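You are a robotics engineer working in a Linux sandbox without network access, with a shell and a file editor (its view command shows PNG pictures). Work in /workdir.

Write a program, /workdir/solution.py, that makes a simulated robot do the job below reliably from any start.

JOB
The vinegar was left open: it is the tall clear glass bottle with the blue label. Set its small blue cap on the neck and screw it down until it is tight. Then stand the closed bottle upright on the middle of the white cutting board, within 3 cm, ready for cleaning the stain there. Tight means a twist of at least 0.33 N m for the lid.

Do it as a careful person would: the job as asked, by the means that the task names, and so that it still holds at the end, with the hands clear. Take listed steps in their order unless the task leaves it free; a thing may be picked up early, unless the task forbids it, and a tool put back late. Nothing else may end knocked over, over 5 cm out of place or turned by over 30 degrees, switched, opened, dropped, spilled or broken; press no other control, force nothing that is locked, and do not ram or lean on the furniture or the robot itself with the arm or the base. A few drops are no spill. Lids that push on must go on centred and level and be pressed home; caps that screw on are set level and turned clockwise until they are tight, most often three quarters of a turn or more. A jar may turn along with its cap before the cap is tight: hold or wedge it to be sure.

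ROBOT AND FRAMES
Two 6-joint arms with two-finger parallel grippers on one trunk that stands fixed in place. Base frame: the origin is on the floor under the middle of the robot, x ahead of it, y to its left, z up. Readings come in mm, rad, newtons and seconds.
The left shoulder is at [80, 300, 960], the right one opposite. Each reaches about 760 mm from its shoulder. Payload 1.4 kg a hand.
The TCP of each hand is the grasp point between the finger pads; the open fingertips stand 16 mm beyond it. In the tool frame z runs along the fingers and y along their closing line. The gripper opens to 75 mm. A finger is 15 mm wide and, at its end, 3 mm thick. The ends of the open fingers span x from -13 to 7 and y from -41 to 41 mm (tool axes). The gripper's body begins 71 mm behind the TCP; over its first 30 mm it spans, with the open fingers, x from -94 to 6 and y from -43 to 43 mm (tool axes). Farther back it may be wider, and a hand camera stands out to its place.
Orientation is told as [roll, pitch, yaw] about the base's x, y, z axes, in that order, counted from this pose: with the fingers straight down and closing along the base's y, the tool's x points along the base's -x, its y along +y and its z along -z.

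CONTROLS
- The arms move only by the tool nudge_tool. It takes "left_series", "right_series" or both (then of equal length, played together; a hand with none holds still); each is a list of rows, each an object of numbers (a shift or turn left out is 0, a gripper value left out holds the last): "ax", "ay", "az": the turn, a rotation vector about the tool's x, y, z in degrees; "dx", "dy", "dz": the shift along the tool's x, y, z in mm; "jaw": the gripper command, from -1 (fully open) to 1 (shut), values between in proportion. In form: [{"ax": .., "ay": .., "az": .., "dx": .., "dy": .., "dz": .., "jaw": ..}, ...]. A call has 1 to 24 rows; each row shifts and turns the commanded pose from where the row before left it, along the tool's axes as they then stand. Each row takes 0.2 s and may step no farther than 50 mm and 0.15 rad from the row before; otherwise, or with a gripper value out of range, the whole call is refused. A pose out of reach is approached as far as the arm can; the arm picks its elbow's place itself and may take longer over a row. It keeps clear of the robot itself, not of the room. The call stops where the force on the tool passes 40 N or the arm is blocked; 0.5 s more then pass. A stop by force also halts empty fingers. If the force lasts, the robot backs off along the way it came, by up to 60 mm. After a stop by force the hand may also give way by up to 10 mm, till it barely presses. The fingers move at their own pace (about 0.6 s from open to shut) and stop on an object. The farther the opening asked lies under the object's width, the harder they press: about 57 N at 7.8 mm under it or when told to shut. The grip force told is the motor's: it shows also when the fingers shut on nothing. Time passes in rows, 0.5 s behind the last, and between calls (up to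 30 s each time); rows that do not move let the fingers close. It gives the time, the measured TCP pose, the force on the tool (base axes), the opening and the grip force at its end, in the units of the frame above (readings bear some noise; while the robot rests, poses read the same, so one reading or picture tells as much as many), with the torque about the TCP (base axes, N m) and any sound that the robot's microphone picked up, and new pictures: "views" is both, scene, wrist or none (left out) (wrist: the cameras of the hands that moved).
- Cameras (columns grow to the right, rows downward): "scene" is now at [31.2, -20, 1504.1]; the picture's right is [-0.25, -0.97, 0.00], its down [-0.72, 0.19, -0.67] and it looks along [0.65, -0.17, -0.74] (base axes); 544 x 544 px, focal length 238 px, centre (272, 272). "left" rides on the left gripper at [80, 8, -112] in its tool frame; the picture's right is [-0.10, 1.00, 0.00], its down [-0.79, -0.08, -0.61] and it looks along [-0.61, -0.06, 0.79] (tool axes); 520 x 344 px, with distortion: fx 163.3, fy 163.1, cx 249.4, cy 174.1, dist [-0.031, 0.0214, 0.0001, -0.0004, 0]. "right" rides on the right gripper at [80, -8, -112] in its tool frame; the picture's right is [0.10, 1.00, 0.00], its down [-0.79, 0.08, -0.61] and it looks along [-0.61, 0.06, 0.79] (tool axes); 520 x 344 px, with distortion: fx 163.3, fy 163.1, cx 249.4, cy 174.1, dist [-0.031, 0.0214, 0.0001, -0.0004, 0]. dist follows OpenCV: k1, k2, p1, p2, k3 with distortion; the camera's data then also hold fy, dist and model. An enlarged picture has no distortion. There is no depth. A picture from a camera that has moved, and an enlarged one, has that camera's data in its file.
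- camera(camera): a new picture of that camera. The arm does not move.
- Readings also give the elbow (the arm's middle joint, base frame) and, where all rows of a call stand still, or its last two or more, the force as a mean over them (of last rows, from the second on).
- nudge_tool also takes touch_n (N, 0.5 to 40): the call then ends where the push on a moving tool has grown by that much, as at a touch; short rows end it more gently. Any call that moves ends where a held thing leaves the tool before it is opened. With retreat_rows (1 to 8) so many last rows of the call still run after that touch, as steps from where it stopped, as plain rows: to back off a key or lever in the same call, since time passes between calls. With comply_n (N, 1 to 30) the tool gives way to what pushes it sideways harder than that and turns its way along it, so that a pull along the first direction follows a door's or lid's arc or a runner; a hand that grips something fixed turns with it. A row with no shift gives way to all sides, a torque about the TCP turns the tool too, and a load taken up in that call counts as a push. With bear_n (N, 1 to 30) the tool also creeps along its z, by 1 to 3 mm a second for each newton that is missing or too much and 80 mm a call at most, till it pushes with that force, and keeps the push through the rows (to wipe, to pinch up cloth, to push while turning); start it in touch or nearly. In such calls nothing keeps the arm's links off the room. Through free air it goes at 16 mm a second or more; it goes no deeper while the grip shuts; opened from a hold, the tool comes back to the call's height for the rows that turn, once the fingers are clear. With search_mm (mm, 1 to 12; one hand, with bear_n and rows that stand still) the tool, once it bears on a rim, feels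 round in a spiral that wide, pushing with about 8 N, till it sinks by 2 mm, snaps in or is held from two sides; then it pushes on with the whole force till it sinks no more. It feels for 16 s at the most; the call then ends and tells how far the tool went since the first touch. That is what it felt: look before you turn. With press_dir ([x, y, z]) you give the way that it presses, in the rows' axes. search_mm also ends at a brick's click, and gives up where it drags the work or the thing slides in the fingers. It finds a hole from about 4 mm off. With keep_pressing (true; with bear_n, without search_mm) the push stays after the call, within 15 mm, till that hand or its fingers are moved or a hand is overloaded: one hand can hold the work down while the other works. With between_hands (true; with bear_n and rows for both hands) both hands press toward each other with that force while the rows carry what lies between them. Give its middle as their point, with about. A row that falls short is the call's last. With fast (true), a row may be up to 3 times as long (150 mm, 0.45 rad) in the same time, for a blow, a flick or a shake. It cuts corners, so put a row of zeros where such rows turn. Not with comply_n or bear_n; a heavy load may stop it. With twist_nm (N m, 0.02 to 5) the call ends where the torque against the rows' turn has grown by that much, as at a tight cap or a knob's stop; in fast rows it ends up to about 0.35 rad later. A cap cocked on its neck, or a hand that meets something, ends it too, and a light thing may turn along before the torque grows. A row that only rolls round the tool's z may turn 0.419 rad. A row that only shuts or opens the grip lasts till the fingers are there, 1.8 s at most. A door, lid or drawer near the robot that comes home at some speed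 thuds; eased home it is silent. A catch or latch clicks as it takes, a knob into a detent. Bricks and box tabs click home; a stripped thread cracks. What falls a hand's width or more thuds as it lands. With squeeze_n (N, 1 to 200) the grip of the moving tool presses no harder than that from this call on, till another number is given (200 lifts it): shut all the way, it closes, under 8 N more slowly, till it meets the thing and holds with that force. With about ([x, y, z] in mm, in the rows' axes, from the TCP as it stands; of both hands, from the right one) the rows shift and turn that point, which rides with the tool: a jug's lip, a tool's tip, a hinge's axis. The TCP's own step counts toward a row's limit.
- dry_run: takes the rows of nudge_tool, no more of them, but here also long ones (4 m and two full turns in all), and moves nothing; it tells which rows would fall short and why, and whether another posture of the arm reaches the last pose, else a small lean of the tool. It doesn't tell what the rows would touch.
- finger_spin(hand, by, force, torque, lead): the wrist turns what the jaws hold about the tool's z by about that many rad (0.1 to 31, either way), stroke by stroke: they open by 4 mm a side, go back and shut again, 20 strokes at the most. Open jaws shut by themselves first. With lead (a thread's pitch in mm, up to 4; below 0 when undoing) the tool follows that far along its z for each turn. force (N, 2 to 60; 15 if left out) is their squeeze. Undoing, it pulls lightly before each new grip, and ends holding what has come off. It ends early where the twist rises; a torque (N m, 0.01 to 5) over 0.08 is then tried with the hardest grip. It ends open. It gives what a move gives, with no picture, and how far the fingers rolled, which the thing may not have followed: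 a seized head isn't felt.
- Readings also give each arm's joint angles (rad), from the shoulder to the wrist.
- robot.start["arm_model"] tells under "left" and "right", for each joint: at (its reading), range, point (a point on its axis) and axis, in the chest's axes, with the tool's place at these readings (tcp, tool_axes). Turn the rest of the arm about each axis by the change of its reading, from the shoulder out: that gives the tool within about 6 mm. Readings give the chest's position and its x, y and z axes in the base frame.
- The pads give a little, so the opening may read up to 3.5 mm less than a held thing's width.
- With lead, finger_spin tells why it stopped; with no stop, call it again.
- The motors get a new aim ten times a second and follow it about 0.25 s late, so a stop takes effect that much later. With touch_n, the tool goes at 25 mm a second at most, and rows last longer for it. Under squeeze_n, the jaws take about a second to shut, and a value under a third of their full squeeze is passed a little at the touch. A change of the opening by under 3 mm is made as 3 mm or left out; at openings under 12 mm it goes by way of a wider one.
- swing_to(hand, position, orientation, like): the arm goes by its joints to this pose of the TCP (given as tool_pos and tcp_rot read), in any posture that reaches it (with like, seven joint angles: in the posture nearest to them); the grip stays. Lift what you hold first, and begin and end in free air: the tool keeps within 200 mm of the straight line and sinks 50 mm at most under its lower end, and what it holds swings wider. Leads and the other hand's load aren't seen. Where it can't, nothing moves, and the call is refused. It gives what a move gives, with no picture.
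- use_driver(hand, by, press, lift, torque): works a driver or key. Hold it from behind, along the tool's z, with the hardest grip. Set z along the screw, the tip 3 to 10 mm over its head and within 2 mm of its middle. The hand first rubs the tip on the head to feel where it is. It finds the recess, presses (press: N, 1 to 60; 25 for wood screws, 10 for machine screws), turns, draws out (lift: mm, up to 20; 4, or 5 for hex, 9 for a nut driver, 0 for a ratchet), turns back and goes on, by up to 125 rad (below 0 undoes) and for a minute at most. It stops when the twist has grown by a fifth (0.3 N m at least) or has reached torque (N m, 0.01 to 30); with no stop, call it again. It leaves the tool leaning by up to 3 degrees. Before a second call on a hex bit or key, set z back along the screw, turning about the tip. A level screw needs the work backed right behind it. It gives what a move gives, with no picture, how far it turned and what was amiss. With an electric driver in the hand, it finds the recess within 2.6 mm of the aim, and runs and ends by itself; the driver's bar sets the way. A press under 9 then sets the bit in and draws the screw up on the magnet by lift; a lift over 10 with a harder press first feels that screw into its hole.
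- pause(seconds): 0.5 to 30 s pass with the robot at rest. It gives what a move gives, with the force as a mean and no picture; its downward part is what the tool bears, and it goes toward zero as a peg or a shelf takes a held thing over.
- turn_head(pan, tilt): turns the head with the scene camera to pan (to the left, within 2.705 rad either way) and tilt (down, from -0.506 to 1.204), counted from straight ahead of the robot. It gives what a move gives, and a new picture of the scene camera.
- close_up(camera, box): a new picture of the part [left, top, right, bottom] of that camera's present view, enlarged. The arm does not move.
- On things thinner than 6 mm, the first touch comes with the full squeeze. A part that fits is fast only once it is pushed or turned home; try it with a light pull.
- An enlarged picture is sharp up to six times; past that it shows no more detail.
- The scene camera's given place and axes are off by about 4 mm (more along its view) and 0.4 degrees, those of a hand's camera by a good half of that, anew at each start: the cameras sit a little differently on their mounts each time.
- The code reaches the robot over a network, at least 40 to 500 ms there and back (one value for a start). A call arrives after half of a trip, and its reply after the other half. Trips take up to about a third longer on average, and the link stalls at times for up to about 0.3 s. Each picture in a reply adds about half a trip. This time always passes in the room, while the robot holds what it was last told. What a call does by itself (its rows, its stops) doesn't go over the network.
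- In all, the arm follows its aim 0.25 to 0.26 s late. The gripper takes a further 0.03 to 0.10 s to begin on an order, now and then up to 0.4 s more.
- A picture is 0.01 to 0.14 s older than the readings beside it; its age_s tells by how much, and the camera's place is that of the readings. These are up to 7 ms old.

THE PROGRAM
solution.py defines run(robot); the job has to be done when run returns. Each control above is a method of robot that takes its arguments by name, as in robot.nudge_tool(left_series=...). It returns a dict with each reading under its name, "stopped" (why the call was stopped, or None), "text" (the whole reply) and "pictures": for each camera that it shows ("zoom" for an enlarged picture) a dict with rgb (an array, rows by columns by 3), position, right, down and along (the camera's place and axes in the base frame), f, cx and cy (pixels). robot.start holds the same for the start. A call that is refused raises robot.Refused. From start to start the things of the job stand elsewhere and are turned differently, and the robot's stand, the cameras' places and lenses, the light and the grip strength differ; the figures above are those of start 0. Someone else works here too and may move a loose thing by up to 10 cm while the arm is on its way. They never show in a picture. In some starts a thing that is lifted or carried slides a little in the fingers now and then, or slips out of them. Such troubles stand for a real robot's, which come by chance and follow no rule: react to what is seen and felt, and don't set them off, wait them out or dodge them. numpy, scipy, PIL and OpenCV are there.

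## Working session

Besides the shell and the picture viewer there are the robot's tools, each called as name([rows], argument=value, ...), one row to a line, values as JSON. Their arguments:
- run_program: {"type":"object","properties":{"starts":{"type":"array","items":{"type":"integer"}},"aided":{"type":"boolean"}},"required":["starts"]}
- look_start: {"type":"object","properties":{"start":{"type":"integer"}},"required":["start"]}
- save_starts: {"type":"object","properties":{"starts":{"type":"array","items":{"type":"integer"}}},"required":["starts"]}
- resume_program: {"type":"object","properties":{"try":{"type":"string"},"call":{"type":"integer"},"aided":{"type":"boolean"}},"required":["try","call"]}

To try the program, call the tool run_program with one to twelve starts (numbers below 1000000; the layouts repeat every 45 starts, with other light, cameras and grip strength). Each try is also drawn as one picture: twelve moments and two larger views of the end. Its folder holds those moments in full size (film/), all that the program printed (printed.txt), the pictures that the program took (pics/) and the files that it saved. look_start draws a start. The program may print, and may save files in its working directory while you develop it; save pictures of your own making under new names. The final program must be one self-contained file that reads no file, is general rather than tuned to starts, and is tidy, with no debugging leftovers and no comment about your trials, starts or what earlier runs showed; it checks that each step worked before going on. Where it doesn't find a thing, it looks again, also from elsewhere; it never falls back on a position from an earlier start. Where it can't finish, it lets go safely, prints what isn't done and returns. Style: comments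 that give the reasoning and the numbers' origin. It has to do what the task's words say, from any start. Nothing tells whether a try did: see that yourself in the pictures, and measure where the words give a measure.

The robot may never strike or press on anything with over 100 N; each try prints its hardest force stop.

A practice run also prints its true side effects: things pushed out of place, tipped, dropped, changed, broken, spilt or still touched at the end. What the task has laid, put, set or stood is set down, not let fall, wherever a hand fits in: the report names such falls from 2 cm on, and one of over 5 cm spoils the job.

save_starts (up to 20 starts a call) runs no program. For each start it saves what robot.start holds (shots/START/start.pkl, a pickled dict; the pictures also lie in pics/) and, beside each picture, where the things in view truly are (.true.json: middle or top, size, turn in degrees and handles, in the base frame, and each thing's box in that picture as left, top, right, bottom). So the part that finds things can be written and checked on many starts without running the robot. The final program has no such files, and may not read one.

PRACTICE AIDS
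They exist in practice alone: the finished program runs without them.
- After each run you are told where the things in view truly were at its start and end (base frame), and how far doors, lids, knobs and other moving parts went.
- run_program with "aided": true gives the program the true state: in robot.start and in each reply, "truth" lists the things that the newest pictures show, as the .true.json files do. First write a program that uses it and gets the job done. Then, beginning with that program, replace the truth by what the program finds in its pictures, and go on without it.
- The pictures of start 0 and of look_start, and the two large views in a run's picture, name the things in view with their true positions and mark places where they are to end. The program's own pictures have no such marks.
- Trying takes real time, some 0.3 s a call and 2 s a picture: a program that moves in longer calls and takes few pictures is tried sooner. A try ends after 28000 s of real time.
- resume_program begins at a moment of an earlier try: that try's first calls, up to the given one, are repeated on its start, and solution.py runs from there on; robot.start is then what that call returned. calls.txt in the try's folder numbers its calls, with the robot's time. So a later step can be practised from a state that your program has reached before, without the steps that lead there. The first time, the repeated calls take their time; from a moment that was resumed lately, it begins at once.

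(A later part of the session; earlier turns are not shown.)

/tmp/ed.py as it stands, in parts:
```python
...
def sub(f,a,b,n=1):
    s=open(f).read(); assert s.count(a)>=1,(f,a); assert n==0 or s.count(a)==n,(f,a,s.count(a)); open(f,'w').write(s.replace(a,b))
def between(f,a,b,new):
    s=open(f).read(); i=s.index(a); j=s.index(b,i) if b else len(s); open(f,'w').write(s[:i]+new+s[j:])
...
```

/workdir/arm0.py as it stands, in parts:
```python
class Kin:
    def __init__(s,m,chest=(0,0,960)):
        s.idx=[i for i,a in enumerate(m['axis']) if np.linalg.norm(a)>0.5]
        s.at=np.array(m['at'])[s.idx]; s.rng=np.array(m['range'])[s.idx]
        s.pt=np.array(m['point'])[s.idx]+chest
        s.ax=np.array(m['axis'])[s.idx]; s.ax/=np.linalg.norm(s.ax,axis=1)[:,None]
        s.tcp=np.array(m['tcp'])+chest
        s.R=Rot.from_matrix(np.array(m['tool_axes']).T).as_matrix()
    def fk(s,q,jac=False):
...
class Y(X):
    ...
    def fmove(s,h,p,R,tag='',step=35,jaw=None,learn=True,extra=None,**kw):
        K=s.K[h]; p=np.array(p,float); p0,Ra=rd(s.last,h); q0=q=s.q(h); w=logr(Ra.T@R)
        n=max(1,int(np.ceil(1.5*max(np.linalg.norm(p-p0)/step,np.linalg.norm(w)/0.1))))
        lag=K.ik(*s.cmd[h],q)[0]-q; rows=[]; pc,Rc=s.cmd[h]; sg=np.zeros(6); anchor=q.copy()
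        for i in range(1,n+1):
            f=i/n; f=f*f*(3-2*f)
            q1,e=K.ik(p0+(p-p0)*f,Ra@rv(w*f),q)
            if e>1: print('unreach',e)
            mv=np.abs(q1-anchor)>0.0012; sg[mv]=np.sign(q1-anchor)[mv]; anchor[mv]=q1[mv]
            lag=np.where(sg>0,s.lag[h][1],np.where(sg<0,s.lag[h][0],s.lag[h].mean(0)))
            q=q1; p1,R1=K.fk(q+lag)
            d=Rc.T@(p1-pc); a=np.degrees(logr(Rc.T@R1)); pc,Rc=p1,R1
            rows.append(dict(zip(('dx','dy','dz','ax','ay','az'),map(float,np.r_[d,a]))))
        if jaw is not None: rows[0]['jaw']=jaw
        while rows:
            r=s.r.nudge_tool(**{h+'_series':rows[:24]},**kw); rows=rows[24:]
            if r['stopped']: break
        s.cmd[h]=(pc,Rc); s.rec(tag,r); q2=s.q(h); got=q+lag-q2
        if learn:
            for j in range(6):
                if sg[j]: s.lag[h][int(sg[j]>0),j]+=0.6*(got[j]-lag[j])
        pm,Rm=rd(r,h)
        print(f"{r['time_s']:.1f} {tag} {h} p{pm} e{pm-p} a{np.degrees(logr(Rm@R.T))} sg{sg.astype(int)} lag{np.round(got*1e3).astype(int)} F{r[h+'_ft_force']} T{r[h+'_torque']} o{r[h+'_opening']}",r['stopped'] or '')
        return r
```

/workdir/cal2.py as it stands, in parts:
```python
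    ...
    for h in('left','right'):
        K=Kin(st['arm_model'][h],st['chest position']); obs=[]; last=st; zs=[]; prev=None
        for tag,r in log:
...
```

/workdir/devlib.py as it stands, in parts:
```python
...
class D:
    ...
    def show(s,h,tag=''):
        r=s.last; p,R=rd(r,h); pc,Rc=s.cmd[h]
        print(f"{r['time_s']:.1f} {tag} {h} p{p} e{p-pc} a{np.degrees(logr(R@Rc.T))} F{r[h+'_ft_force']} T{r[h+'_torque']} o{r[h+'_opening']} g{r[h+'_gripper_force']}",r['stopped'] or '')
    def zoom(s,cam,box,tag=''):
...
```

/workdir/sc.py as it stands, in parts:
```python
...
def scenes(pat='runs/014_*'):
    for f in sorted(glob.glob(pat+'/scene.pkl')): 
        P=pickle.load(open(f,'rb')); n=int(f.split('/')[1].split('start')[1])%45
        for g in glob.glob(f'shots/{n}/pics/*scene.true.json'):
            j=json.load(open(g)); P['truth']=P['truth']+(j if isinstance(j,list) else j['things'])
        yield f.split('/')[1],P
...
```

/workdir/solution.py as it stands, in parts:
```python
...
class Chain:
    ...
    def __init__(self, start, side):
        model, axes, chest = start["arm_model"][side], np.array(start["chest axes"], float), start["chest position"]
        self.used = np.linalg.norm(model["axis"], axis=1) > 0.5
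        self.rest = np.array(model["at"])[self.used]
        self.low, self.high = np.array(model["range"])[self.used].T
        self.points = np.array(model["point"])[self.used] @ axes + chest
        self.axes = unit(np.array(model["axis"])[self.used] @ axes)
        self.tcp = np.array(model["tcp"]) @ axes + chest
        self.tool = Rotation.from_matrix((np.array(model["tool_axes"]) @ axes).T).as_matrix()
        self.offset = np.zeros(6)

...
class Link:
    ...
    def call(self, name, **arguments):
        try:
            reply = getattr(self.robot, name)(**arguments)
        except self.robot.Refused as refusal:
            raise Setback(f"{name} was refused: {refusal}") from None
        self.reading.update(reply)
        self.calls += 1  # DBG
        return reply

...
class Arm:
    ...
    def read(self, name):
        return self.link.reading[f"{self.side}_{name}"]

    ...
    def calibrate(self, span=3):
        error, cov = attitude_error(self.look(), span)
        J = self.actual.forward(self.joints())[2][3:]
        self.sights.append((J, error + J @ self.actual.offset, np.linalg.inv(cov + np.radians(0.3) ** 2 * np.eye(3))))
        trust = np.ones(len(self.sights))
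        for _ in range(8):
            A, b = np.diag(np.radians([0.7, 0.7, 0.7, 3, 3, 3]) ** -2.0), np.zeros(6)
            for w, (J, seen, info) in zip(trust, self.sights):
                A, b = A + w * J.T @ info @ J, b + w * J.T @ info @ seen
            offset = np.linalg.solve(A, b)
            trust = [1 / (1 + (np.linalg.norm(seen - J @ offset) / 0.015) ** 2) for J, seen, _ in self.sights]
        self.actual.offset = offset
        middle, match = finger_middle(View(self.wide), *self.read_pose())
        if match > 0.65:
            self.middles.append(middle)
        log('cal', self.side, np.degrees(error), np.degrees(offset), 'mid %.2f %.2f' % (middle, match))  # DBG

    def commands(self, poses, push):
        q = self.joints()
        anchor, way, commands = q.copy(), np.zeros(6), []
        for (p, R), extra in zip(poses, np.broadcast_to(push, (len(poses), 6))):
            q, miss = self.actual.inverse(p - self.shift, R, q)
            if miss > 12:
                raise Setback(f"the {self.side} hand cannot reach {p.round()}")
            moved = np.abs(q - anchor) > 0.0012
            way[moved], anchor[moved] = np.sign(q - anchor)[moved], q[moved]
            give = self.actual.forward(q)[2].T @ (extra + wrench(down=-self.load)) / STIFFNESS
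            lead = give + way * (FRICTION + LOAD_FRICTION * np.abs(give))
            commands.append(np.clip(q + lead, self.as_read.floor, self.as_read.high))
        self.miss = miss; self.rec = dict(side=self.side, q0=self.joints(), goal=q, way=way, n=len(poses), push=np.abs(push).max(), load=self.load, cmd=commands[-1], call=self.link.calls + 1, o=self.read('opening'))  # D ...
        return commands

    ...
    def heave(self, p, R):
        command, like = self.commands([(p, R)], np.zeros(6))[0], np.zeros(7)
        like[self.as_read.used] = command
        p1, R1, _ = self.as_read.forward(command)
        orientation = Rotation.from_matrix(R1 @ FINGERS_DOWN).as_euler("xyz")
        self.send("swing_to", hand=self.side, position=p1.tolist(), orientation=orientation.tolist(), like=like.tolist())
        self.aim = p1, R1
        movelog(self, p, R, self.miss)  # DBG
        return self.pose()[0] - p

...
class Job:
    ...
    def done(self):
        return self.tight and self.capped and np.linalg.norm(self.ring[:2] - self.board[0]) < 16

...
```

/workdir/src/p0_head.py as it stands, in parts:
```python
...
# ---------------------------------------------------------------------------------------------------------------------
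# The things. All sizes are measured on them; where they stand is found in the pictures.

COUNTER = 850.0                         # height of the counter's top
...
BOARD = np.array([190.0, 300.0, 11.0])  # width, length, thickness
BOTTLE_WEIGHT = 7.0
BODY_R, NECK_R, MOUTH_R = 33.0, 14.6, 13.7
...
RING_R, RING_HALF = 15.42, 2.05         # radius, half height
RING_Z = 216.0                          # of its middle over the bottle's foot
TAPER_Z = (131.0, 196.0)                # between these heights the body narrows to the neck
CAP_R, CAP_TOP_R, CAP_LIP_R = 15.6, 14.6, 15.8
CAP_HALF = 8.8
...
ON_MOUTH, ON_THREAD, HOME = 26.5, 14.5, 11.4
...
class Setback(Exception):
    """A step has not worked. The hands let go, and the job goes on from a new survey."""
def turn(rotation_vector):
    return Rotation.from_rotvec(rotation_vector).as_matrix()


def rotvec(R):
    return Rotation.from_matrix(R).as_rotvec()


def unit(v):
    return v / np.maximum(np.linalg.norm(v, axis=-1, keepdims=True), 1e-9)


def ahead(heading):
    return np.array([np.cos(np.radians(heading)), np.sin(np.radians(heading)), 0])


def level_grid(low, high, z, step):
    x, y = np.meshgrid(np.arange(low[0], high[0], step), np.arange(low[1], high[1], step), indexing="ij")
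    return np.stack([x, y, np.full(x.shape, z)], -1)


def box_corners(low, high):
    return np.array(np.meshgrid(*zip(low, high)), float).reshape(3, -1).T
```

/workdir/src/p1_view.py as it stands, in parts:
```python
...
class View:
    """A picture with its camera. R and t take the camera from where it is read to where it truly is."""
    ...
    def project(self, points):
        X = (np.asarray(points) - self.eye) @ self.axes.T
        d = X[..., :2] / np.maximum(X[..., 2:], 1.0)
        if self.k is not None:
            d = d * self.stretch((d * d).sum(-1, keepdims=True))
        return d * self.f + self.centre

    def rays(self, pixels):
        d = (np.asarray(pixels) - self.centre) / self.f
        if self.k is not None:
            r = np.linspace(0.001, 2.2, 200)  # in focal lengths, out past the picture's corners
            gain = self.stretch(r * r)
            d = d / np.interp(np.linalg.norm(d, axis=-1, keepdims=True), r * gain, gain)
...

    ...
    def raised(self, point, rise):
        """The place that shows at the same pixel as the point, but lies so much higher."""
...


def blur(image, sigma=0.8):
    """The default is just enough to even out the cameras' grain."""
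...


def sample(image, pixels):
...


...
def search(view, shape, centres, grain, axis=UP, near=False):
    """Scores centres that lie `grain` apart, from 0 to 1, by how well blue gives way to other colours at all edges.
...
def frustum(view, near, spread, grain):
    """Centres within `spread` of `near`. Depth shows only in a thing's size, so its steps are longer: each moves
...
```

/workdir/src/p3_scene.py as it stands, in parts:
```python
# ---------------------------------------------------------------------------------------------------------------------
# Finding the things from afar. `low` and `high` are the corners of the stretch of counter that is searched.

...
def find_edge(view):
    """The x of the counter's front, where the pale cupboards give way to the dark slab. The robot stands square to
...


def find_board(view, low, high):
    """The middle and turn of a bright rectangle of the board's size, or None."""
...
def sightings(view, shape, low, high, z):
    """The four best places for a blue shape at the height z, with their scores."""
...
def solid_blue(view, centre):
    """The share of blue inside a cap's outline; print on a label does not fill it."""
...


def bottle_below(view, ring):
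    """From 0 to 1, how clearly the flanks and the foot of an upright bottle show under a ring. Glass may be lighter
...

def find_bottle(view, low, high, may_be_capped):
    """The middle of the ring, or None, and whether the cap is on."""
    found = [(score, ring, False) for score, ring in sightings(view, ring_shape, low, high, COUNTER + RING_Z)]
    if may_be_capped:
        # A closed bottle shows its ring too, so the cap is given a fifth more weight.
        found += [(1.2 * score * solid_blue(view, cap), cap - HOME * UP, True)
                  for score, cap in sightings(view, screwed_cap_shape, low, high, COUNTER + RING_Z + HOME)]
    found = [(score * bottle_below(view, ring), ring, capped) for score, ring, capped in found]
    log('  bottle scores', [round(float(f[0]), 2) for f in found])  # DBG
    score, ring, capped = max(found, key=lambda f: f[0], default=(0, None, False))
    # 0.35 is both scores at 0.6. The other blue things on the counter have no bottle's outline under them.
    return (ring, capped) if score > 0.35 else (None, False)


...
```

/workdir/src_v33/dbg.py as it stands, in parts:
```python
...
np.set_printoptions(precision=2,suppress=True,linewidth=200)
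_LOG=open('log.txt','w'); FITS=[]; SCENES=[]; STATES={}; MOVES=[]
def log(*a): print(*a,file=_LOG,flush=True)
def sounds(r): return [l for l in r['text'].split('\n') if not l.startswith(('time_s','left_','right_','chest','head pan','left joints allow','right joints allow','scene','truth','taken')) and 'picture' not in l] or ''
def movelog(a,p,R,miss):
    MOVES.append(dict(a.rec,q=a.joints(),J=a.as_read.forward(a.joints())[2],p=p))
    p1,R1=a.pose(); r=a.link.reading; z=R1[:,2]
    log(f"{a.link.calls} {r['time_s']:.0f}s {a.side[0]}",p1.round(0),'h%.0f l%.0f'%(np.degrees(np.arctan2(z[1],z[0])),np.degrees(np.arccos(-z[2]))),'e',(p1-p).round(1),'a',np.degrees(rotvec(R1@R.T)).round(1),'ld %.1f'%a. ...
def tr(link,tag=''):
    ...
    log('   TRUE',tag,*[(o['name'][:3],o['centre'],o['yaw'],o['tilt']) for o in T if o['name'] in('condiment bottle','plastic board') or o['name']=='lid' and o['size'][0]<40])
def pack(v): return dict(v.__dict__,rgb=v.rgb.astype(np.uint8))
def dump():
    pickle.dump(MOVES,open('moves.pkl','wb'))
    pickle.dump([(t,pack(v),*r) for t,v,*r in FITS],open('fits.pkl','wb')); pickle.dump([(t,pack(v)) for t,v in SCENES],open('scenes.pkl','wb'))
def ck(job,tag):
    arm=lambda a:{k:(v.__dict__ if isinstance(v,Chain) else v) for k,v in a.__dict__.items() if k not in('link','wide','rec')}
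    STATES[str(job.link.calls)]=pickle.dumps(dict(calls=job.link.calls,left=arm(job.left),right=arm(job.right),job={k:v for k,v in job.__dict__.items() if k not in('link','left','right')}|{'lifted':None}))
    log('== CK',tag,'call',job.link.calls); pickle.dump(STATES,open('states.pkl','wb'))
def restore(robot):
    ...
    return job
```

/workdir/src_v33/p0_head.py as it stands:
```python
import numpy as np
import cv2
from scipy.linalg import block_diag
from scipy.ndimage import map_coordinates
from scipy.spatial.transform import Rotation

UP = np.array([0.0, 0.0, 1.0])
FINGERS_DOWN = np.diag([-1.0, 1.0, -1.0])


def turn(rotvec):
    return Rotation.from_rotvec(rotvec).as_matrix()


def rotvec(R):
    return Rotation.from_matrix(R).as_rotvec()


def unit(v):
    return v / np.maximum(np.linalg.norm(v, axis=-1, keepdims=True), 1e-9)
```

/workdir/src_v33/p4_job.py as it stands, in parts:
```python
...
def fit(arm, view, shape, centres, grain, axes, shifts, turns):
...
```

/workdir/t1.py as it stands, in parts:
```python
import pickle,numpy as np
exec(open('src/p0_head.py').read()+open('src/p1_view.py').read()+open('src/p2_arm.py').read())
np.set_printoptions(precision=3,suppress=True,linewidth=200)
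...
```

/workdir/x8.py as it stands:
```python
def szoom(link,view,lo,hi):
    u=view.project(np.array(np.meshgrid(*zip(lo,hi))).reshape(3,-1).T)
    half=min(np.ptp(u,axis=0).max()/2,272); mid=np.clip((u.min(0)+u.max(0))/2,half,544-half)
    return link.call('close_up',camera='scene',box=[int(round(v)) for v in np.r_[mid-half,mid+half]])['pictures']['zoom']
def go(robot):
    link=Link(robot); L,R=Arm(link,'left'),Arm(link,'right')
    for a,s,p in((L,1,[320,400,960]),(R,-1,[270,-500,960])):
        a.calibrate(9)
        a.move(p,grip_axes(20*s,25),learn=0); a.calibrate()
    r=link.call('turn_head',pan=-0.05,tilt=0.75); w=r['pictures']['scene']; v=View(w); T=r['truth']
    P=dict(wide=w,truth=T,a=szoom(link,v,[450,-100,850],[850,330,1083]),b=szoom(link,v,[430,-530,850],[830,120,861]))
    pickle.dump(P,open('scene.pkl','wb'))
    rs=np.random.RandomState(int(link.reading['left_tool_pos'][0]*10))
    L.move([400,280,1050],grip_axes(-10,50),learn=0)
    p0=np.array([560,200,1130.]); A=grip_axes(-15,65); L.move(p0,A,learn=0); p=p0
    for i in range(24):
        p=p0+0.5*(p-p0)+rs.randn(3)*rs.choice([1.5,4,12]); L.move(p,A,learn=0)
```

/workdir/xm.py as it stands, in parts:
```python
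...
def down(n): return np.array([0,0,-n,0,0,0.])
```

```bash
cd /workdir; cat > src/p2_arm.py <<'EOF'
# ---------------------------------------------------------------------------------------------------------------------
# What a hand's camera tells about the hand itself

def straight_edges(view):
    """The room's straight edges in a hand's picture: the normal of each one's plane of sight, the ray to its middle
    and its length in pixels."""
    rgb = 255 * (blur(view.rgb, 0.6) / 255) ** 0.7  # lifts the shadows
    finder = cv2.createLineSegmentDetector(cv2.LSD_REFINE_STD, 0.8, 0.6, 1.0)
    found = [np.zeros((0, 4))]
    # The turquoise paint ends in edges that show only in colour.
    for image in (rgb.mean(2), 128 + 3 * blur(rgb[..., 0] - rgb[..., 1])):
        lines = finder.detect(np.clip(image, 0, 255).astype(np.uint8))[0]
        if lines is not None:
            found.append(lines.reshape(-1, 4) + 0.5)
    lines = np.vstack(found)
    length = np.linalg.norm(lines[:, 2:] - lines[:, :2], axis=1)
    x, y = (((lines[:, :2] + lines[:, 2:]) / 2 - view.centre) / view.f).T
    # The open gripper's outline in its own picture, in focal lengths from the centre.
    on_gripper = (y > -0.2) & (np.abs(x) < np.interp(y, [-0.2, 0.25, 0.5, 0.75, 1.2], [0.36, 0.78, 0.78, 0.6, 0.45]))
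    keep = (length > 15) & ~on_gripper
    a, b = view.rays(lines[keep, :2]), view.rays(lines[keep, 2:])
    return unit(np.cross(a, b)), unit(a + b), length[keep]


def attitude_error(view, span):
    """The turn, of up to `span` degrees about each axis, that lays the edges of walls, cupboards and counter along
    the base's axes; and its covariance."""
    normal, middle, length = straight_edges(view)
    noise = 0.003 + 0.3 / length  # of an edge's direction: the lens, and a third of a pixel at its ends

    def misses(R):
        across = np.sqrt(np.maximum(1 - (middle @ np.swapaxes(R, -1, -2)) ** 2, 0.05))
        return normal @ np.swapaxes(R, -1, -2) / across, across

    # First the best of all turns a degree apart; the nearest of them may still be 0.012 rad off.
    steps = np.radians(np.arange(-span, span + 0.1))
    turns = turn(np.stack(np.meshgrid(steps, steps, steps), -1).reshape(-1, 3))
    nearest = np.abs(misses(turns)[0]).min(2)
    R = turns[(np.exp(-0.5 * (nearest / np.hypot(noise, 0.012)) ** 2) @ length).argmax()]
    # Then least squares in which edges that follow no axis count less and less.
    each = np.arange(len(length))
    for i in range(12):
        miss, across = misses(R)
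        axis = np.abs(miss).argmin(1)
        miss, scatter = miss[each, axis], np.hypot(noise, 0.012 * 0.6 ** i)
        weight = 1 / (scatter * (1 + (miss / scatter) ** 2 / 2)) ** 2
        J = np.cross(normal, R[axis]) / across[each, axis, None]
        info = (J.T * weight) @ J + np.eye(3) / 0.1 ** 2  # with no edges at all, it is known to 0.1 rad
        R = R @ turn(-np.linalg.solve(info, (J.T * weight) @ miss))
    return rotvec(R), np.linalg.inv(info)


def finger_middle(view, p, R):
    """How far along the tool's y the picture shows the middle between the fingers, and how well (0 to 1) their outer
    edges mirror each other about it. The true middle is at 0, so this is the error of the camera's mount."""
    z, y = np.meshgrid(np.arange(-25, 13.0), np.arange(0, 65.05, 0.1), indexing="ij")
    x = np.full(y.shape, 7.0)  # the fingers' side that faces the camera
    light = np.sqrt(blur(view.rgb.mean(2), 0.7))
    a, b = [np.maximum(np.diff(sample(light, view.project(p + np.stack([x, side * y, z], -1) @ R.T))), 0)
            for side in (1, -1)]
    shifts = np.arange(-120, 121)  # in tenths of a mm, twice the error
    match = np.array([(a * np.roll(b, k, 1)).sum() for k in shifts]) / np.sqrt((a * a).sum() * (b * b).sum() + 1e-9)
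    return 0.05 * shifts[match.argmax()], match.max()


# ---------------------------------------------------------------------------------------------------------------------
# The arms

FINGERS_DOWN = np.diag([-1.0, 1.0, -1.0])  # the tool's axes at the orientation [0, 0, 0]
FULL_OPENING = 75.0

# Each joint is a spring between its aim and its angle. These are measured on the arms, from shoulder to wrist:
STIFFNESS = np.array([80, 80, 80, 10, 10, 10]) * 1e3           # N mm per rad
FRICTION = np.array([3.6, 12, 9, 7.5, 4.5, 5]) * 1e-3          # rad by which a free joint stops short
LOAD_FRICTION = np.array([0.1, 0.2, 0.14, 0.03, 0.03, 0.03])   # share of its give that a loaded joint adds to that
# The elbow is straight at 0.24 rad. Close to that, the arm settles too slowly to be aimed.
ELBOW_MIN = 0.45


def grip_axes(heading, lean):
    """The tool's axes with the fingers closing level, swung up by `lean` from straight down towards `heading`."""
    return turn(np.radians(heading) * UP) @ turn([0, -np.radians(lean), 0]) @ FINGERS_DOWN


def wrench(down=0.0, twist=0.0):
    """A push downwards and a twist about the upright, counterclockwise from above, in N and N mm."""
    return np.array([0, 0, -down, 0, 0, 1000 * twist])


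def jaw_for(opening):
    return float(1 - 2 * opening / FULL_OPENING)


class Chain:
    """An arm's six joints, from robot.start["arm_model"]. `offset` is what they lie off their readings."""

    def __init__(self, start, side):
        model, axes, chest = start["arm_model"][side], np.array(start["chest axes"], float), start["chest position"]
        self.used = np.linalg.norm(model["axis"], axis=1) > 0.5  # one of the seven readings has no joint
        self.home = np.array(model["at"])[self.used]
        self.low, self.high = np.array(model["range"])[self.used].T
        self.floor = np.where(np.arange(6) == 2, ELBOW_MIN, self.low)
        self.points = np.array(model["point"])[self.used] @ axes + chest
        self.axes = unit(np.array(model["axis"])[self.used] @ axes)
        self.tcp = np.array(model["tcp"]) @ axes + chest
        self.tool = Rotation.from_matrix((np.array(model["tool_axes"]) @ axes).T).as_matrix()
        self.offset = np.zeros(6)

    def forward(self, q):
        """The tool's place, its axes and the Jacobian."""
        R, t, points, axes = np.eye(3), np.zeros(3), [], []
        steps = turn(self.axes * (q + self.offset - self.home)[:, None])
        for point, axis, step in zip(self.points, self.axes, steps):
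            points.append(R @ point + t)
            axes.append(R @ axis)
            R, t = R @ step, t + R @ (point - step @ point)
        p = R @ self.tcp + t
        return p, R @ self.tool, np.vstack([np.cross(axes, p - np.array(points)).T, np.array(axes).T])

    def inverse(self, p, R, q, low=None):
        """The joint angles near q that come closest to the pose, by damped least squares, and the mm they miss by."""
        low = self.floor if low is None else low
        weight = np.array([1, 1, 1, 200, 200, 200.0])  # a turn counts as at the hand's length
        damping = 25 * np.eye(6)
        for _ in range(40):
            p1, R1, J = self.forward(q)
            miss, J = np.r_[p - p1, rotvec(R @ R1.T)] * weight, J * weight[:, None]
            dq = np.linalg.solve(J.T @ J + damping, J.T @ miss)
            stopped = (q + dq < low) | (q + dq > self.high)
            if stopped.any():  # the other joints make up for one at its limit
                dq, free = (np.clip(q + dq, low, self.high) - q) * stopped, J * ~stopped
                dq += np.linalg.solve(free.T @ free + damping, free.T @ (miss - J @ dq))
            if np.abs(dq).max() < 3e-5:
                break
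            q = np.clip(q + dq * min(1, 0.3 / np.abs(dq).max()), low, self.high)
        return q, np.linalg.norm(miss)


class Link:
    """The robot's controls and its latest readings."""

    def __init__(self, robot):
        self.robot, self.reading = robot, dict(robot.start)
        self.calls = 0  # DBG

    def call(self, name, **arguments):
        fuzz(self)  # DBG
        try:
            reply = getattr(self.robot, name)(**arguments)
        except self.robot.Refused as refusal:
            raise Setback(f"{name} was refused: {refusal}") from None
        self.reading.update(reply)
        self.calls += 1  # DBG
        return reply

    def enlarge(self, camera, view, points):
        """A picture of the part of the view that holds the points; it is sharp up to six times."""
        pixels = view.project(points)
        half = view.size / 2 * np.clip((np.ptp(pixels, axis=0) / view.size).max(), 1 / 6, 1)
        middle = np.clip((pixels.min(0) + pixels.max(0)) / 2, half, view.size - half)
        box = [int(round(v)) for v in np.r_[middle - half, middle + half]]
        return self.call("close_up", camera=camera, box=box)["pictures"]["zoom"]


class Arm:
    """Moves a hand to true poses, in the frame in which the head camera sees the counter."""

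    def __init__(self, link, side):
        self.link, self.side = link, side
        self.as_read, self.actual = Chain(link.reading, side), Chain(link.reading, side)
        self.aim = self.read_pose()  # the commanded pose, which the rows of nudge_tool go on from
        self.shift = np.zeros(3)     # what the last sight of a thing showed the hand's place to be off by
        self.load = 0.0              # the weight that the commands allow for
        self.attitudes, self.middles = [], []
        self.picture = None

    def read(self, name):
        return self.link.reading[f"{self.side}_{name}"]

    def read_pose(self):
        R = Rotation.from_euler("xyz", self.read("tcp_rot")).as_matrix() @ FINGERS_DOWN
        return np.array(self.read("tool_pos"), float), R

    def joints(self):
        """The joint readings, worked out from the tool's pose, which is read more finely."""
        q = np.array(self.read("joint angles"))[self.as_read.used]
        return self.as_read.inverse(*self.read_pose(), q, self.as_read.low - 0.1)[0]

    def pose(self):
        p, R, _ = self.actual.forward(self.joints())
        return p + self.shift, R

    def bearing(self, point):
        """The heading from the shoulder to the point."""
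        d = point - self.actual.points[0]
        return np.degrees(np.arctan2(d[1], d[0]))

    def distance(self, points):
        return np.linalg.norm((points - self.actual.points[0])[..., :2], axis=-1)

    def reaches(self, p, R, margin=0.1):
        """The margin (rad) to each joint's limit leaves room for its give and for corrections."""
        q, miss = self.actual.inverse(p - self.shift, R, self.actual.home)
        return miss < 1 and (q > self.actual.floor + margin).all() and (q < self.actual.high - margin).all()

    # ---- looking

    def view(self, picture):
        (p0, R0), (p, R) = self.read_pose(), self.pose()
        return View(picture, R @ R0.T, p - R @ R0.T @ p0 - R[:, 1] * np.median(self.middles or 0))

    def look(self):
        self.picture = self.link.call("camera", camera=self.side)["pictures"][self.side]
        return self.view(self.picture)

    def enlarge(self, points):
        return self.view(self.link.enlarge(self.side, self.view(self.picture), points))

    def measure(self, shape, near, spread, tilt=0.0):
        """The centre and axis of a thing in the last look, within `spread` of `near` and `tilt` of upright."""
        view = self.enlarge(box_corners(near - spread - CAP_R - 2, near + spread + CAP_R + 2))
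        grain = max(0.8, spread / 16)
        centres = frustum(view, near, spread, grain)
        return fit(view, shape, centres, grain, [UP], 20 * np.eye(3), np.radians(tilt) * np.eye(3)[:2])

    def sight(self, shape, place, spread):
        """Finds a thing in the last look and takes it as the landmark for the hand's next moves."""
        self.shift += place - self.measure(shape, place, spread)[0]

    def calibrate(self, span=3):
        """Takes a look, and fits the joints' offsets to the hand's true attitude in this and all earlier ones."""
        error, covariance = attitude_error(self.look(), span)
        J = self.actual.forward(self.joints())[2][3:]
        info = np.linalg.inv(covariance + np.radians(0.3) ** 2 * np.eye(3))  # the camera's mount is that uncertain
        self.attitudes.append((J, error + J @ self.actual.offset, info))
        trust = np.ones(len(self.attitudes))
        for _ in range(8):
            # The hand lies 2 to 6 degrees off but only some mm, so most of the error is in the wrist.
            A, b = np.diag(np.radians([0.7, 0.7, 0.7, 3, 3, 3]) ** -2.0), np.zeros(6)
            for weight, (J, seen, info) in zip(trust, self.attitudes):
                A, b = A + weight * J.T @ info @ J, b + weight * J.T @ info @ seen
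            offset = np.linalg.solve(A, b)
            # A look that is a degree at odds with the others has probably matched the wrong edges.
            trust = [1 / (1 + (np.linalg.norm(seen - J @ offset) / 0.015) ** 2) for J, seen, _ in self.attitudes]
        self.actual.offset = offset
        middle, match = finger_middle(View(self.picture), *self.read_pose())
        if match > 0.65:  # against a dark background, the fingers' edges do not show
            self.middles.append(middle)
        log('cal', self.side, np.degrees(error), np.degrees(offset), 'mid %.2f %.2f' % (middle, match))  # DBG

    # ---- moving

    def commands(self, poses, push):
        """The joints' aims that bring the hand through the poses, bearing its load and pressing with `push`."""
        q = self.joints()
        anchor, way, commands = q.copy(), np.zeros(6), []
        for (p, R), extra in zip(poses, np.broadcast_to(push, (len(poses), 6))):
            q, miss = self.actual.inverse(p - self.shift, R, q)
            if miss > 12:  # more than the open fingers forgive
                raise Setback(f"the {self.side} hand cannot reach {p.round()}")
            # Friction holds each joint back against the way it last went; 0.0012 rad is under a mm at the hand.
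            moved = np.abs(q - anchor) > 0.0012
            way[moved], anchor[moved] = np.sign(q - anchor)[moved], q[moved]
            give = self.actual.forward(q)[2].T @ (extra + wrench(down=-self.load)) / STIFFNESS
            lead = give + way * (FRICTION + LOAD_FRICTION * np.abs(give))
            commands.append(np.clip(q + lead, self.as_read.floor, self.as_read.high))
        self.miss = miss  # DBG
        return commands

    def send(self, name, **arguments):
        stopped = self.link.call(name, **arguments)["stopped"]
        if stopped:
            self.aim = self.read_pose()
            log('STOP', self.link.reading['text'])  # DBG
            raise Setback(stopped)

    def follow(self, poses, push=np.zeros(6), opening=None):
        """Goes through the poses, one row each where they are close enough (50 mm, 0.15 rad; 24 rows a call)."""
        rows, aim = [], self.aim
        for command in self.commands(poses, push):
            (p0, R0), (p1, R1, _) = aim, self.as_read.forward(command)
            w = rotvec(R0.T @ R1)
            n = int(max(np.linalg.norm(p1 - p0) / 48, np.linalg.norm(w) / 0.145)) + 1
            for k in range(n):
                step = np.r_[(R0 @ turn(w * k / n)).T @ (p1 - p0), np.degrees(w)] / n
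                rows.append(dict(zip(("dx", "dy", "dz", "ax", "ay", "az"), map(float, step))))
            aim = p1, R1
        if opening is not None:
            rows[0]["jaw"] = jaw_for(opening)
        for i in range(0, len(rows), 24):
            self.send("nudge_tool", **{self.side + "_series": rows[i:i + 24]})
        self.aim = aim
        movelog(self, *poses[-1], self.miss)  # DBG

    def move(self, p, R, step=35, **options):
        """Goes straight to the pose, by at most `step` mm a row, and gives the miss. It eases in and out, or the soft
        arm would swing; that makes the middle of the way 1.5 times as fast as its mean."""
        p0, R0 = self.pose()
        w = rotvec(R0.T @ R)
        n = int(1.5 * max(np.linalg.norm(p - p0) / step, np.linalg.norm(w) / (step * 0.003), 3)) + 1
        f = np.arange(1, n + 1) / n
        self.follow([(p0 + (p - p0) * s, R0 @ turn(w * s)) for s in f * f * (3 - 2 * f)], **options)
        return self.pose()[0] - p

    def place(self, p, R, within=1.5, height=3.0, **options):
        """Moves until the hand is there. Its height is the least sure, as the shoulder has the most friction."""
        for _ in range(4):
            miss = self.move(p, R, **options)
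            if np.linalg.norm(miss[:2]) < within and abs(miss[2]) < height:
                break
            self.bear(-0.3 * np.clip(miss[2], -10, 10))

    def relax(self):
        """Aims the hand at where it is, so that it does not spring off when it lets go."""
        self.move(*self.pose())

    def heave(self, p, R):
        """Moves under a load and gives the miss. The arm yields about 12 mm per N, and nudge_tool would take an aim
        that far over the hand for a blocked arm."""
        command, like = self.commands([(p, R)], np.zeros(6))[0], np.zeros(7)
        like[self.as_read.used] = command
        p1, R1, _ = self.as_read.forward(command)
        orientation = Rotation.from_matrix(R1 @ FINGERS_DOWN).as_euler("xyz")
        self.send("swing_to", hand=self.side, position=p1.tolist(), orientation=orientation.tolist(),
                  like=like.tolist())
        self.aim = p1, R1
        movelog(self, p, R, self.miss)  # DBG
        return self.pose()[0] - p

    def bear(self, sag):
        """Allows for the further weight that would make the hand sag by so many mm."""
        J = self.actual.forward(self.joints())[2][2]
        self.load += sag / (J * J / STIFFNESS).sum()

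    def grip(self, force):
        self.link.call("nudge_tool", **{self.side + "_series": [{"jaw": 1}]}, squeeze_n=force)
        log('grip', self.side, self.read('opening'), self.read('gripper_force'), self.pose()[0].round(1), sounds(self.link.reading))  # DBG

    def holds(self, width, tolerance):
        """The pads give, so the opening reads about a mm under the width."""
        return abs(self.read("opening") + 1 - width) < tolerance

    def open(self, opening=FULL_OPENING):
        self.link.call("nudge_tool", **{self.side + "_series": [{"jaw": jaw_for(opening)}]})
        log('open', self.side, self.read('opening'), self.pose()[0].round(1), sounds(self.link.reading))  # DBG


EOF
grep -h "^grip" runs/03[0-3]_*/log.txt | awk '{print $2, int($3*2)/2}' | sort | uniq -c | tr '\n' ';'
```

```text
      1 left 25;      3 left 25.5;      2 left 26;      5 left 26.5;      7 left 27;      6 left 27.5;      4 left 28;      2 left 28.5;      4 left 29;     14 left 29.5;     82 left 30;    173 left 30.5;      8 left 31;     11 right 63;     16 right 63.5;     22 right 64;     24 right 64.5;     20 right 65;      6 right 65.5;
```

```bash
cd /workdir; cat > src/p4_job.py <<'EOF'
# ---------------------------------------------------------------------------------------------------------------------
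# The job

# The mouth is higher than the shoulders, where the fingers cannot point down. At this lean the left hand can swing
# 70 degrees round the neck, and its camera sees cap and ring from the side.
TURN_LEAN, STROKE = 65, 70
# At that lean the camera hangs lower than the fingertips and needs the counter's edge; at this one it does not.
STEEP_LEAN = 45
# Near the bottle's centre of weight, and so low that the gripper does not hide the ring from the other hand.
BODY_LEAN, BODY_Z = 70, 88.0
# Level fingers reach farthest, and a bottle held just under its ring hangs upright by itself.
NECK_LEAN, NECK_Z = 93, 197.0
CAP_OPENING, STROKE_OPENING = 52, 48  # 10 and 8 mm to spare on each side of the cap

# Squeezes. The cap is thin, so it gets the harder one only for the last few degrees.
BOTTLE_SQUEEZE, CAP_SQUEEZE, TIGHTENING_SQUEEZE = 60, 32, 50
# Twists as the arms read them. Their joints' friction adds up to 0.15, which is all that a free cap reads.
# TIGHT is the 0.33 that is asked for, that friction, and as much again to be sure.
SNUG, TIGHT, JUST_TIGHT = 0.22, 0.6, 0.48

# Points on the hand in the tool's axes: the corners of the gripper's body, the outline of the fingers at
# CAP_OPENING, and the camera.
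FINGER = ((0, 30, 16), (0, 40, -25), (-45, 42, -30), (-44, 62, -70))
HAND = np.array([(x, y, z) for x in (6, -44, -94) for y in (-43, 0, 43) for z in (-71, -101)]
                + [(x, side * y, z) for side in (1, -1) for x, y, z in FINGER], float)
CAMERA, CAMERA_R = np.array([80.0, 0, -112]), 18.0


def cap_grip(cap, heading, lean):
    """The pose that takes a cap off the counter. The fingers' lowest corner, 16 mm beyond the TCP and 7 mm to its
    side, stays 2 mm above it."""
    corner = 16 * np.cos(np.radians(lean)) + 7 * np.sin(np.radians(lean))
    return cap + (corner + 2 - CAP_HALF) * UP - 2 * ahead(heading), grip_axes(heading, lean)


def room_by_bottle(p, R, ring):
    """The level gap between a hand at this pose and the bottle."""
    points = p + np.vstack([HAND, CAMERA]) @ R.T
    radius = np.interp(points[:, 2] - ring[2] + RING_Z, TAPER_Z, [BODY_R, RING_R])
    radius[-1] += CAMERA_R
    return (np.linalg.norm(points[:, :2] - ring[:2], axis=1) - radius).min()


class Job:
    def __init__(self, robot):
        self.link = Link(robot)
        self.left, self.right = Arm(self.link, "left"), Arm(self.link, "right")
        self.edge = find_edge(View(robot.start["pictures"]["scene"]))
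        self.board = self.ring = self.cap = None  # from the last survey; `cap` only while it lies on the counter
        self.calibrated = False
        self.seated = self.capped = self.tight = False  # the cap was set on; is seen on; was felt and seen tight
        self.cap_lean = None                 # while the left hand carries the cap: the lean at which it took it
        self.held = self.held_axis = None    # the cap's middle and axis in the left tool's axes
        self.lifted = None                   # while a hand bears the bottle: what set_down needs to know

    # ---- looking round

    def rest(self, arm):
        """Back from the counter and out of the head camera's way."""
        if arm is self.left:
            arm.move(np.array([320.0, 400, 980]), grip_axes(10, 35))
        else:
            arm.move(np.array([270.0, -500, 980]), grip_axes(-10, 35))

    def calibrate(self):
        """Three postures, all in front of the counter, tell the joints' offsets apart."""
        for arm, side in ((self.left, 1), (self.right, -1)):
            arm.calibrate(span=9)
            arm.move(np.array([360.0, 300 * side, 970]), grip_axes(0, 15))  # up first, clear of the counter's edge
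            arm.place(np.array([400.0, 240 * side, 1020]), grip_axes(-20 * side, 70), within=5, height=5)
            arm.calibrate()
            self.rest(arm)
            arm.calibrate()
        self.calibrated = True

    def stretches(self):
        """The counter as far as the arms reach, in two overlapping boxes as high as the bottle."""
        return [((self.edge - 20, y0, COUNTER), (self.edge + 340, y1, COUNTER + 250))
                for y0, y1 in ((-110, 380), (-600, 120))]

    def head_views(self, pan, tilt):
        wide = View(self.link.call("turn_head", pan=pan, tilt=tilt)["pictures"]["scene"])
        self.edge = find_edge(wide)
        return [(View(self.link.enlarge("scene", wide, box_corners(low, high))), low[:2], high[:2])
                for low, high in self.stretches()]

    def hand_views(self, arm, y, heading):
        """From over the counter's front, leaning so that the bottle's neck shows under the fingers."""
        arm.move(np.array([self.edge - 70, y, COUNTER + 270]), grip_axes(heading, 50))
        arm.calibrate()
        views = [(arm.enlarge(box_corners(low, high)), low[:2], high[:2]) for low, high in self.stretches()]
        self.rest(arm)
        return views

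    def lookouts(self):
        """The head sees best; the hands see what one thing hides behind another."""
        if not NOHEAD: yield self.head_views(-0.05, 0.75)  # DBG
        if not NOHEAD: yield self.head_views(-0.2, 0.9)  # DBG
#FINAL        yield self.head_views(-0.05, 0.75)
#FINAL        yield self.head_views(-0.2, 0.9)
        yield self.hand_views(self.left, 330, -30)
        yield self.hand_views(self.right, -300, 15)

    def survey(self):
        """Finds the board, the bottle and the cap, from as many places as it takes."""
        board = ring = cap = None
        for views in self.lookouts():
            SCENES.extend((self.link.calls, v[0]) for v in views)  # DBG
            board = board or find_board(*views[1])
            if ring is None or self.seated and not capped:
                found = find_bottle(views, self.seated)
                if found:
                    (ring, capped), eye = found, views[0][0]
            if board is None or ring is None:
                continue
            loose = not capped and self.cap_lean is None
            cap = find_cap(views, ring) if loose else None
            if loose and cap is None:
                continue
            self.board, self.cap, self.capped, self.tight = board, cap, capped, self.tight and capped
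            self.ring = eye.raised(ring, BOARD[2]) if self.off_board(ring) < 0 else ring
            log('SURVEY edge', self.edge, 'board', self.board[0], 'ring', self.ring, 'capped', self.capped, 'cap', self.cap)  # DBG
            tr(self.link, 'survey')  # DBG
            return
        raise Setback(f"the {'board' if board is None else 'bottle' if ring is None else 'cap'} is not to be seen")

    # ---- choosing the next step

    def off_board(self, points):
        """How far outside the board's outline the points lie; below 0 on it."""
        middle, angle = self.board
        beyond = np.abs((points[..., :2] - middle) @ turn(angle * UP)[:2, :2]) - BOARD[:2] / 2
        return np.linalg.norm(np.maximum(beyond, 0), axis=-1) + np.minimum(beyond.max(-1), 0)

    def cap_heading(self, ring, lean):
        """The best heading for picking the cap up with the bottle standing there, or None."""
        options = []
        for heading in range(-45, 50, 5):
            p, R = cap_grip(self.cap, heading, lean)
            # The hand comes down on a slant, and may be 8 mm off until it has seen the cap from close by.
            by_bottle = min(room_by_bottle(p + d * (UP - 0.4 * ahead(heading)), R, ring) for d in (0, 40, 80, 120)) - 8
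            camera = p + R @ CAMERA
            top = COUNTER + BOARD[2] * (self.off_board(camera) < CAMERA_R)
            by_counter = np.hypot(max(self.edge - camera[0], 0), max(camera[2] - top, 0)) - CAMERA_R
            room = min(by_bottle, by_counter)
            if room > 6:  # past 30 mm of room, a straight wrist is worth more
                options.append((min(room, 30) - 0.1 * abs(heading - self.left.bearing(self.cap)), heading))
        headings = [heading for _, heading in sorted(options, reverse=True)]
        return next((h for h in headings if self.left.reaches(*cap_grip(self.cap, h, lean))), None)

    def strain(self, spots):
        """How far a bottle stands beyond where both hands can work on it. By the arm model, the left hand makes a
        whole stroke up to 612 mm from its shoulder, and the right one holds from the side up to 692 mm."""
        return np.maximum(self.left.distance(spots) - 612, self.right.distance(spots) - 692)

    def work_spots(self):
        """Places to close the bottle at, the best first: within easy reach, but well in from the counter's edge and
        beside the board."""
        low, high = (self.edge + BODY_R + 23, -60), (self.edge + 200, 220)
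        spots = level_grid(low, high, COUNTER + RING_Z, 8).reshape(-1, 3)
        spots = spots[(self.strain(spots) < -6) & (self.off_board(spots) > BODY_R + 15)]
        cost = (np.maximum(self.strain(spots), -35) - 0.3 * np.minimum(spots[:, 0] - self.edge, 90)
                + 0.05 * np.linalg.norm(spots - self.ring, axis=1))
        return list(spots[np.argsort(cost)])

    def passes_cap(self, spot):
        """Whether the bottle would come closer than a finger's breadth to the loose cap on its way to the spot."""
        if self.cap is None:
            return False
        gaps = np.linalg.norm(np.linspace(self.ring, spot, 20)[:, :2] - self.cap[:2], axis=1) - BODY_R - CAP_R
        return gaps.min() < min(21, gaps[0]) or gaps[-1] < 26

    def take_next_step(self):
        if self.tight:
            return self.deliver()
        workable = bool(self.strain(self.ring) < 0 and self.off_board(self.ring) > BODY_R - 8)
        if self.cap_lean is not None:
            return self.close() if workable and self.cap_lean == TURN_LEAN else self.put_cap_aside()
        # Best, the bottle is closed where it stands; else at the best spot that leaves the way to the cap free.
        for spot in [self.ring] * workable + self.work_spots()[::3]:
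            if not self.passes_cap(spot) and (self.capped or self.cap_heading(spot, TURN_LEAN) is not None):
                return self.close() if spot is self.ring else self.fetch(spot)
        # Else the cap is in the way, or lies too far in, and is moved first.
        if not self.capped and self.cap_heading(self.ring, STEEP_LEAN) is not None:
            self.pick_cap(STEEP_LEAN)
            return self.put_cap_aside()
        # Else the bottle stands over the cap, and is lifted away from it.
        return self.fetch(self.free_spot())

    def free_spot(self):
        for spot in self.work_spots():
            if self.cap is None or np.linalg.norm((spot - self.cap)[:2]) > 110:  # room for the hand between them
                return spot
        raise Setback("there is no free place for the bottle within reach of both hands")

    # ---- the bottle

    def sight_bottle(self, arm, spread):
        if self.capped:
            arm.sight(screwed_cap_shape, self.ring + HOME * UP, spread)
        else:
            arm.sight(ring_shape, self.ring, spread)

    def take_bottle(self, arm, headings, lean, height, width, short=-5):
        """Grips the bottle `height` over its foot, from the first heading that comes within `short` of its axis.
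        Gives that heading."""
        p = self.ring + (height - RING_Z) * UP
        lookout = p + max(138 - height, 0) * UP  # from any lower, the gripper hides the ring

        def way_in():
            for heading in headings:
                if arm.reaches(p - short * ahead(heading), grip_axes(heading, lean)):
                    return heading, grip_axes(heading, lean), ahead(heading)
            raise Setback(f"the bottle is out of the {arm.side} hand's reach")

        # Head camera and arm may disagree by 30 mm, so the first look is from a safe way off.
        heading, R, forward = way_in()
        arm.move(lookout - 135 * forward, R, opening=FULL_OPENING)
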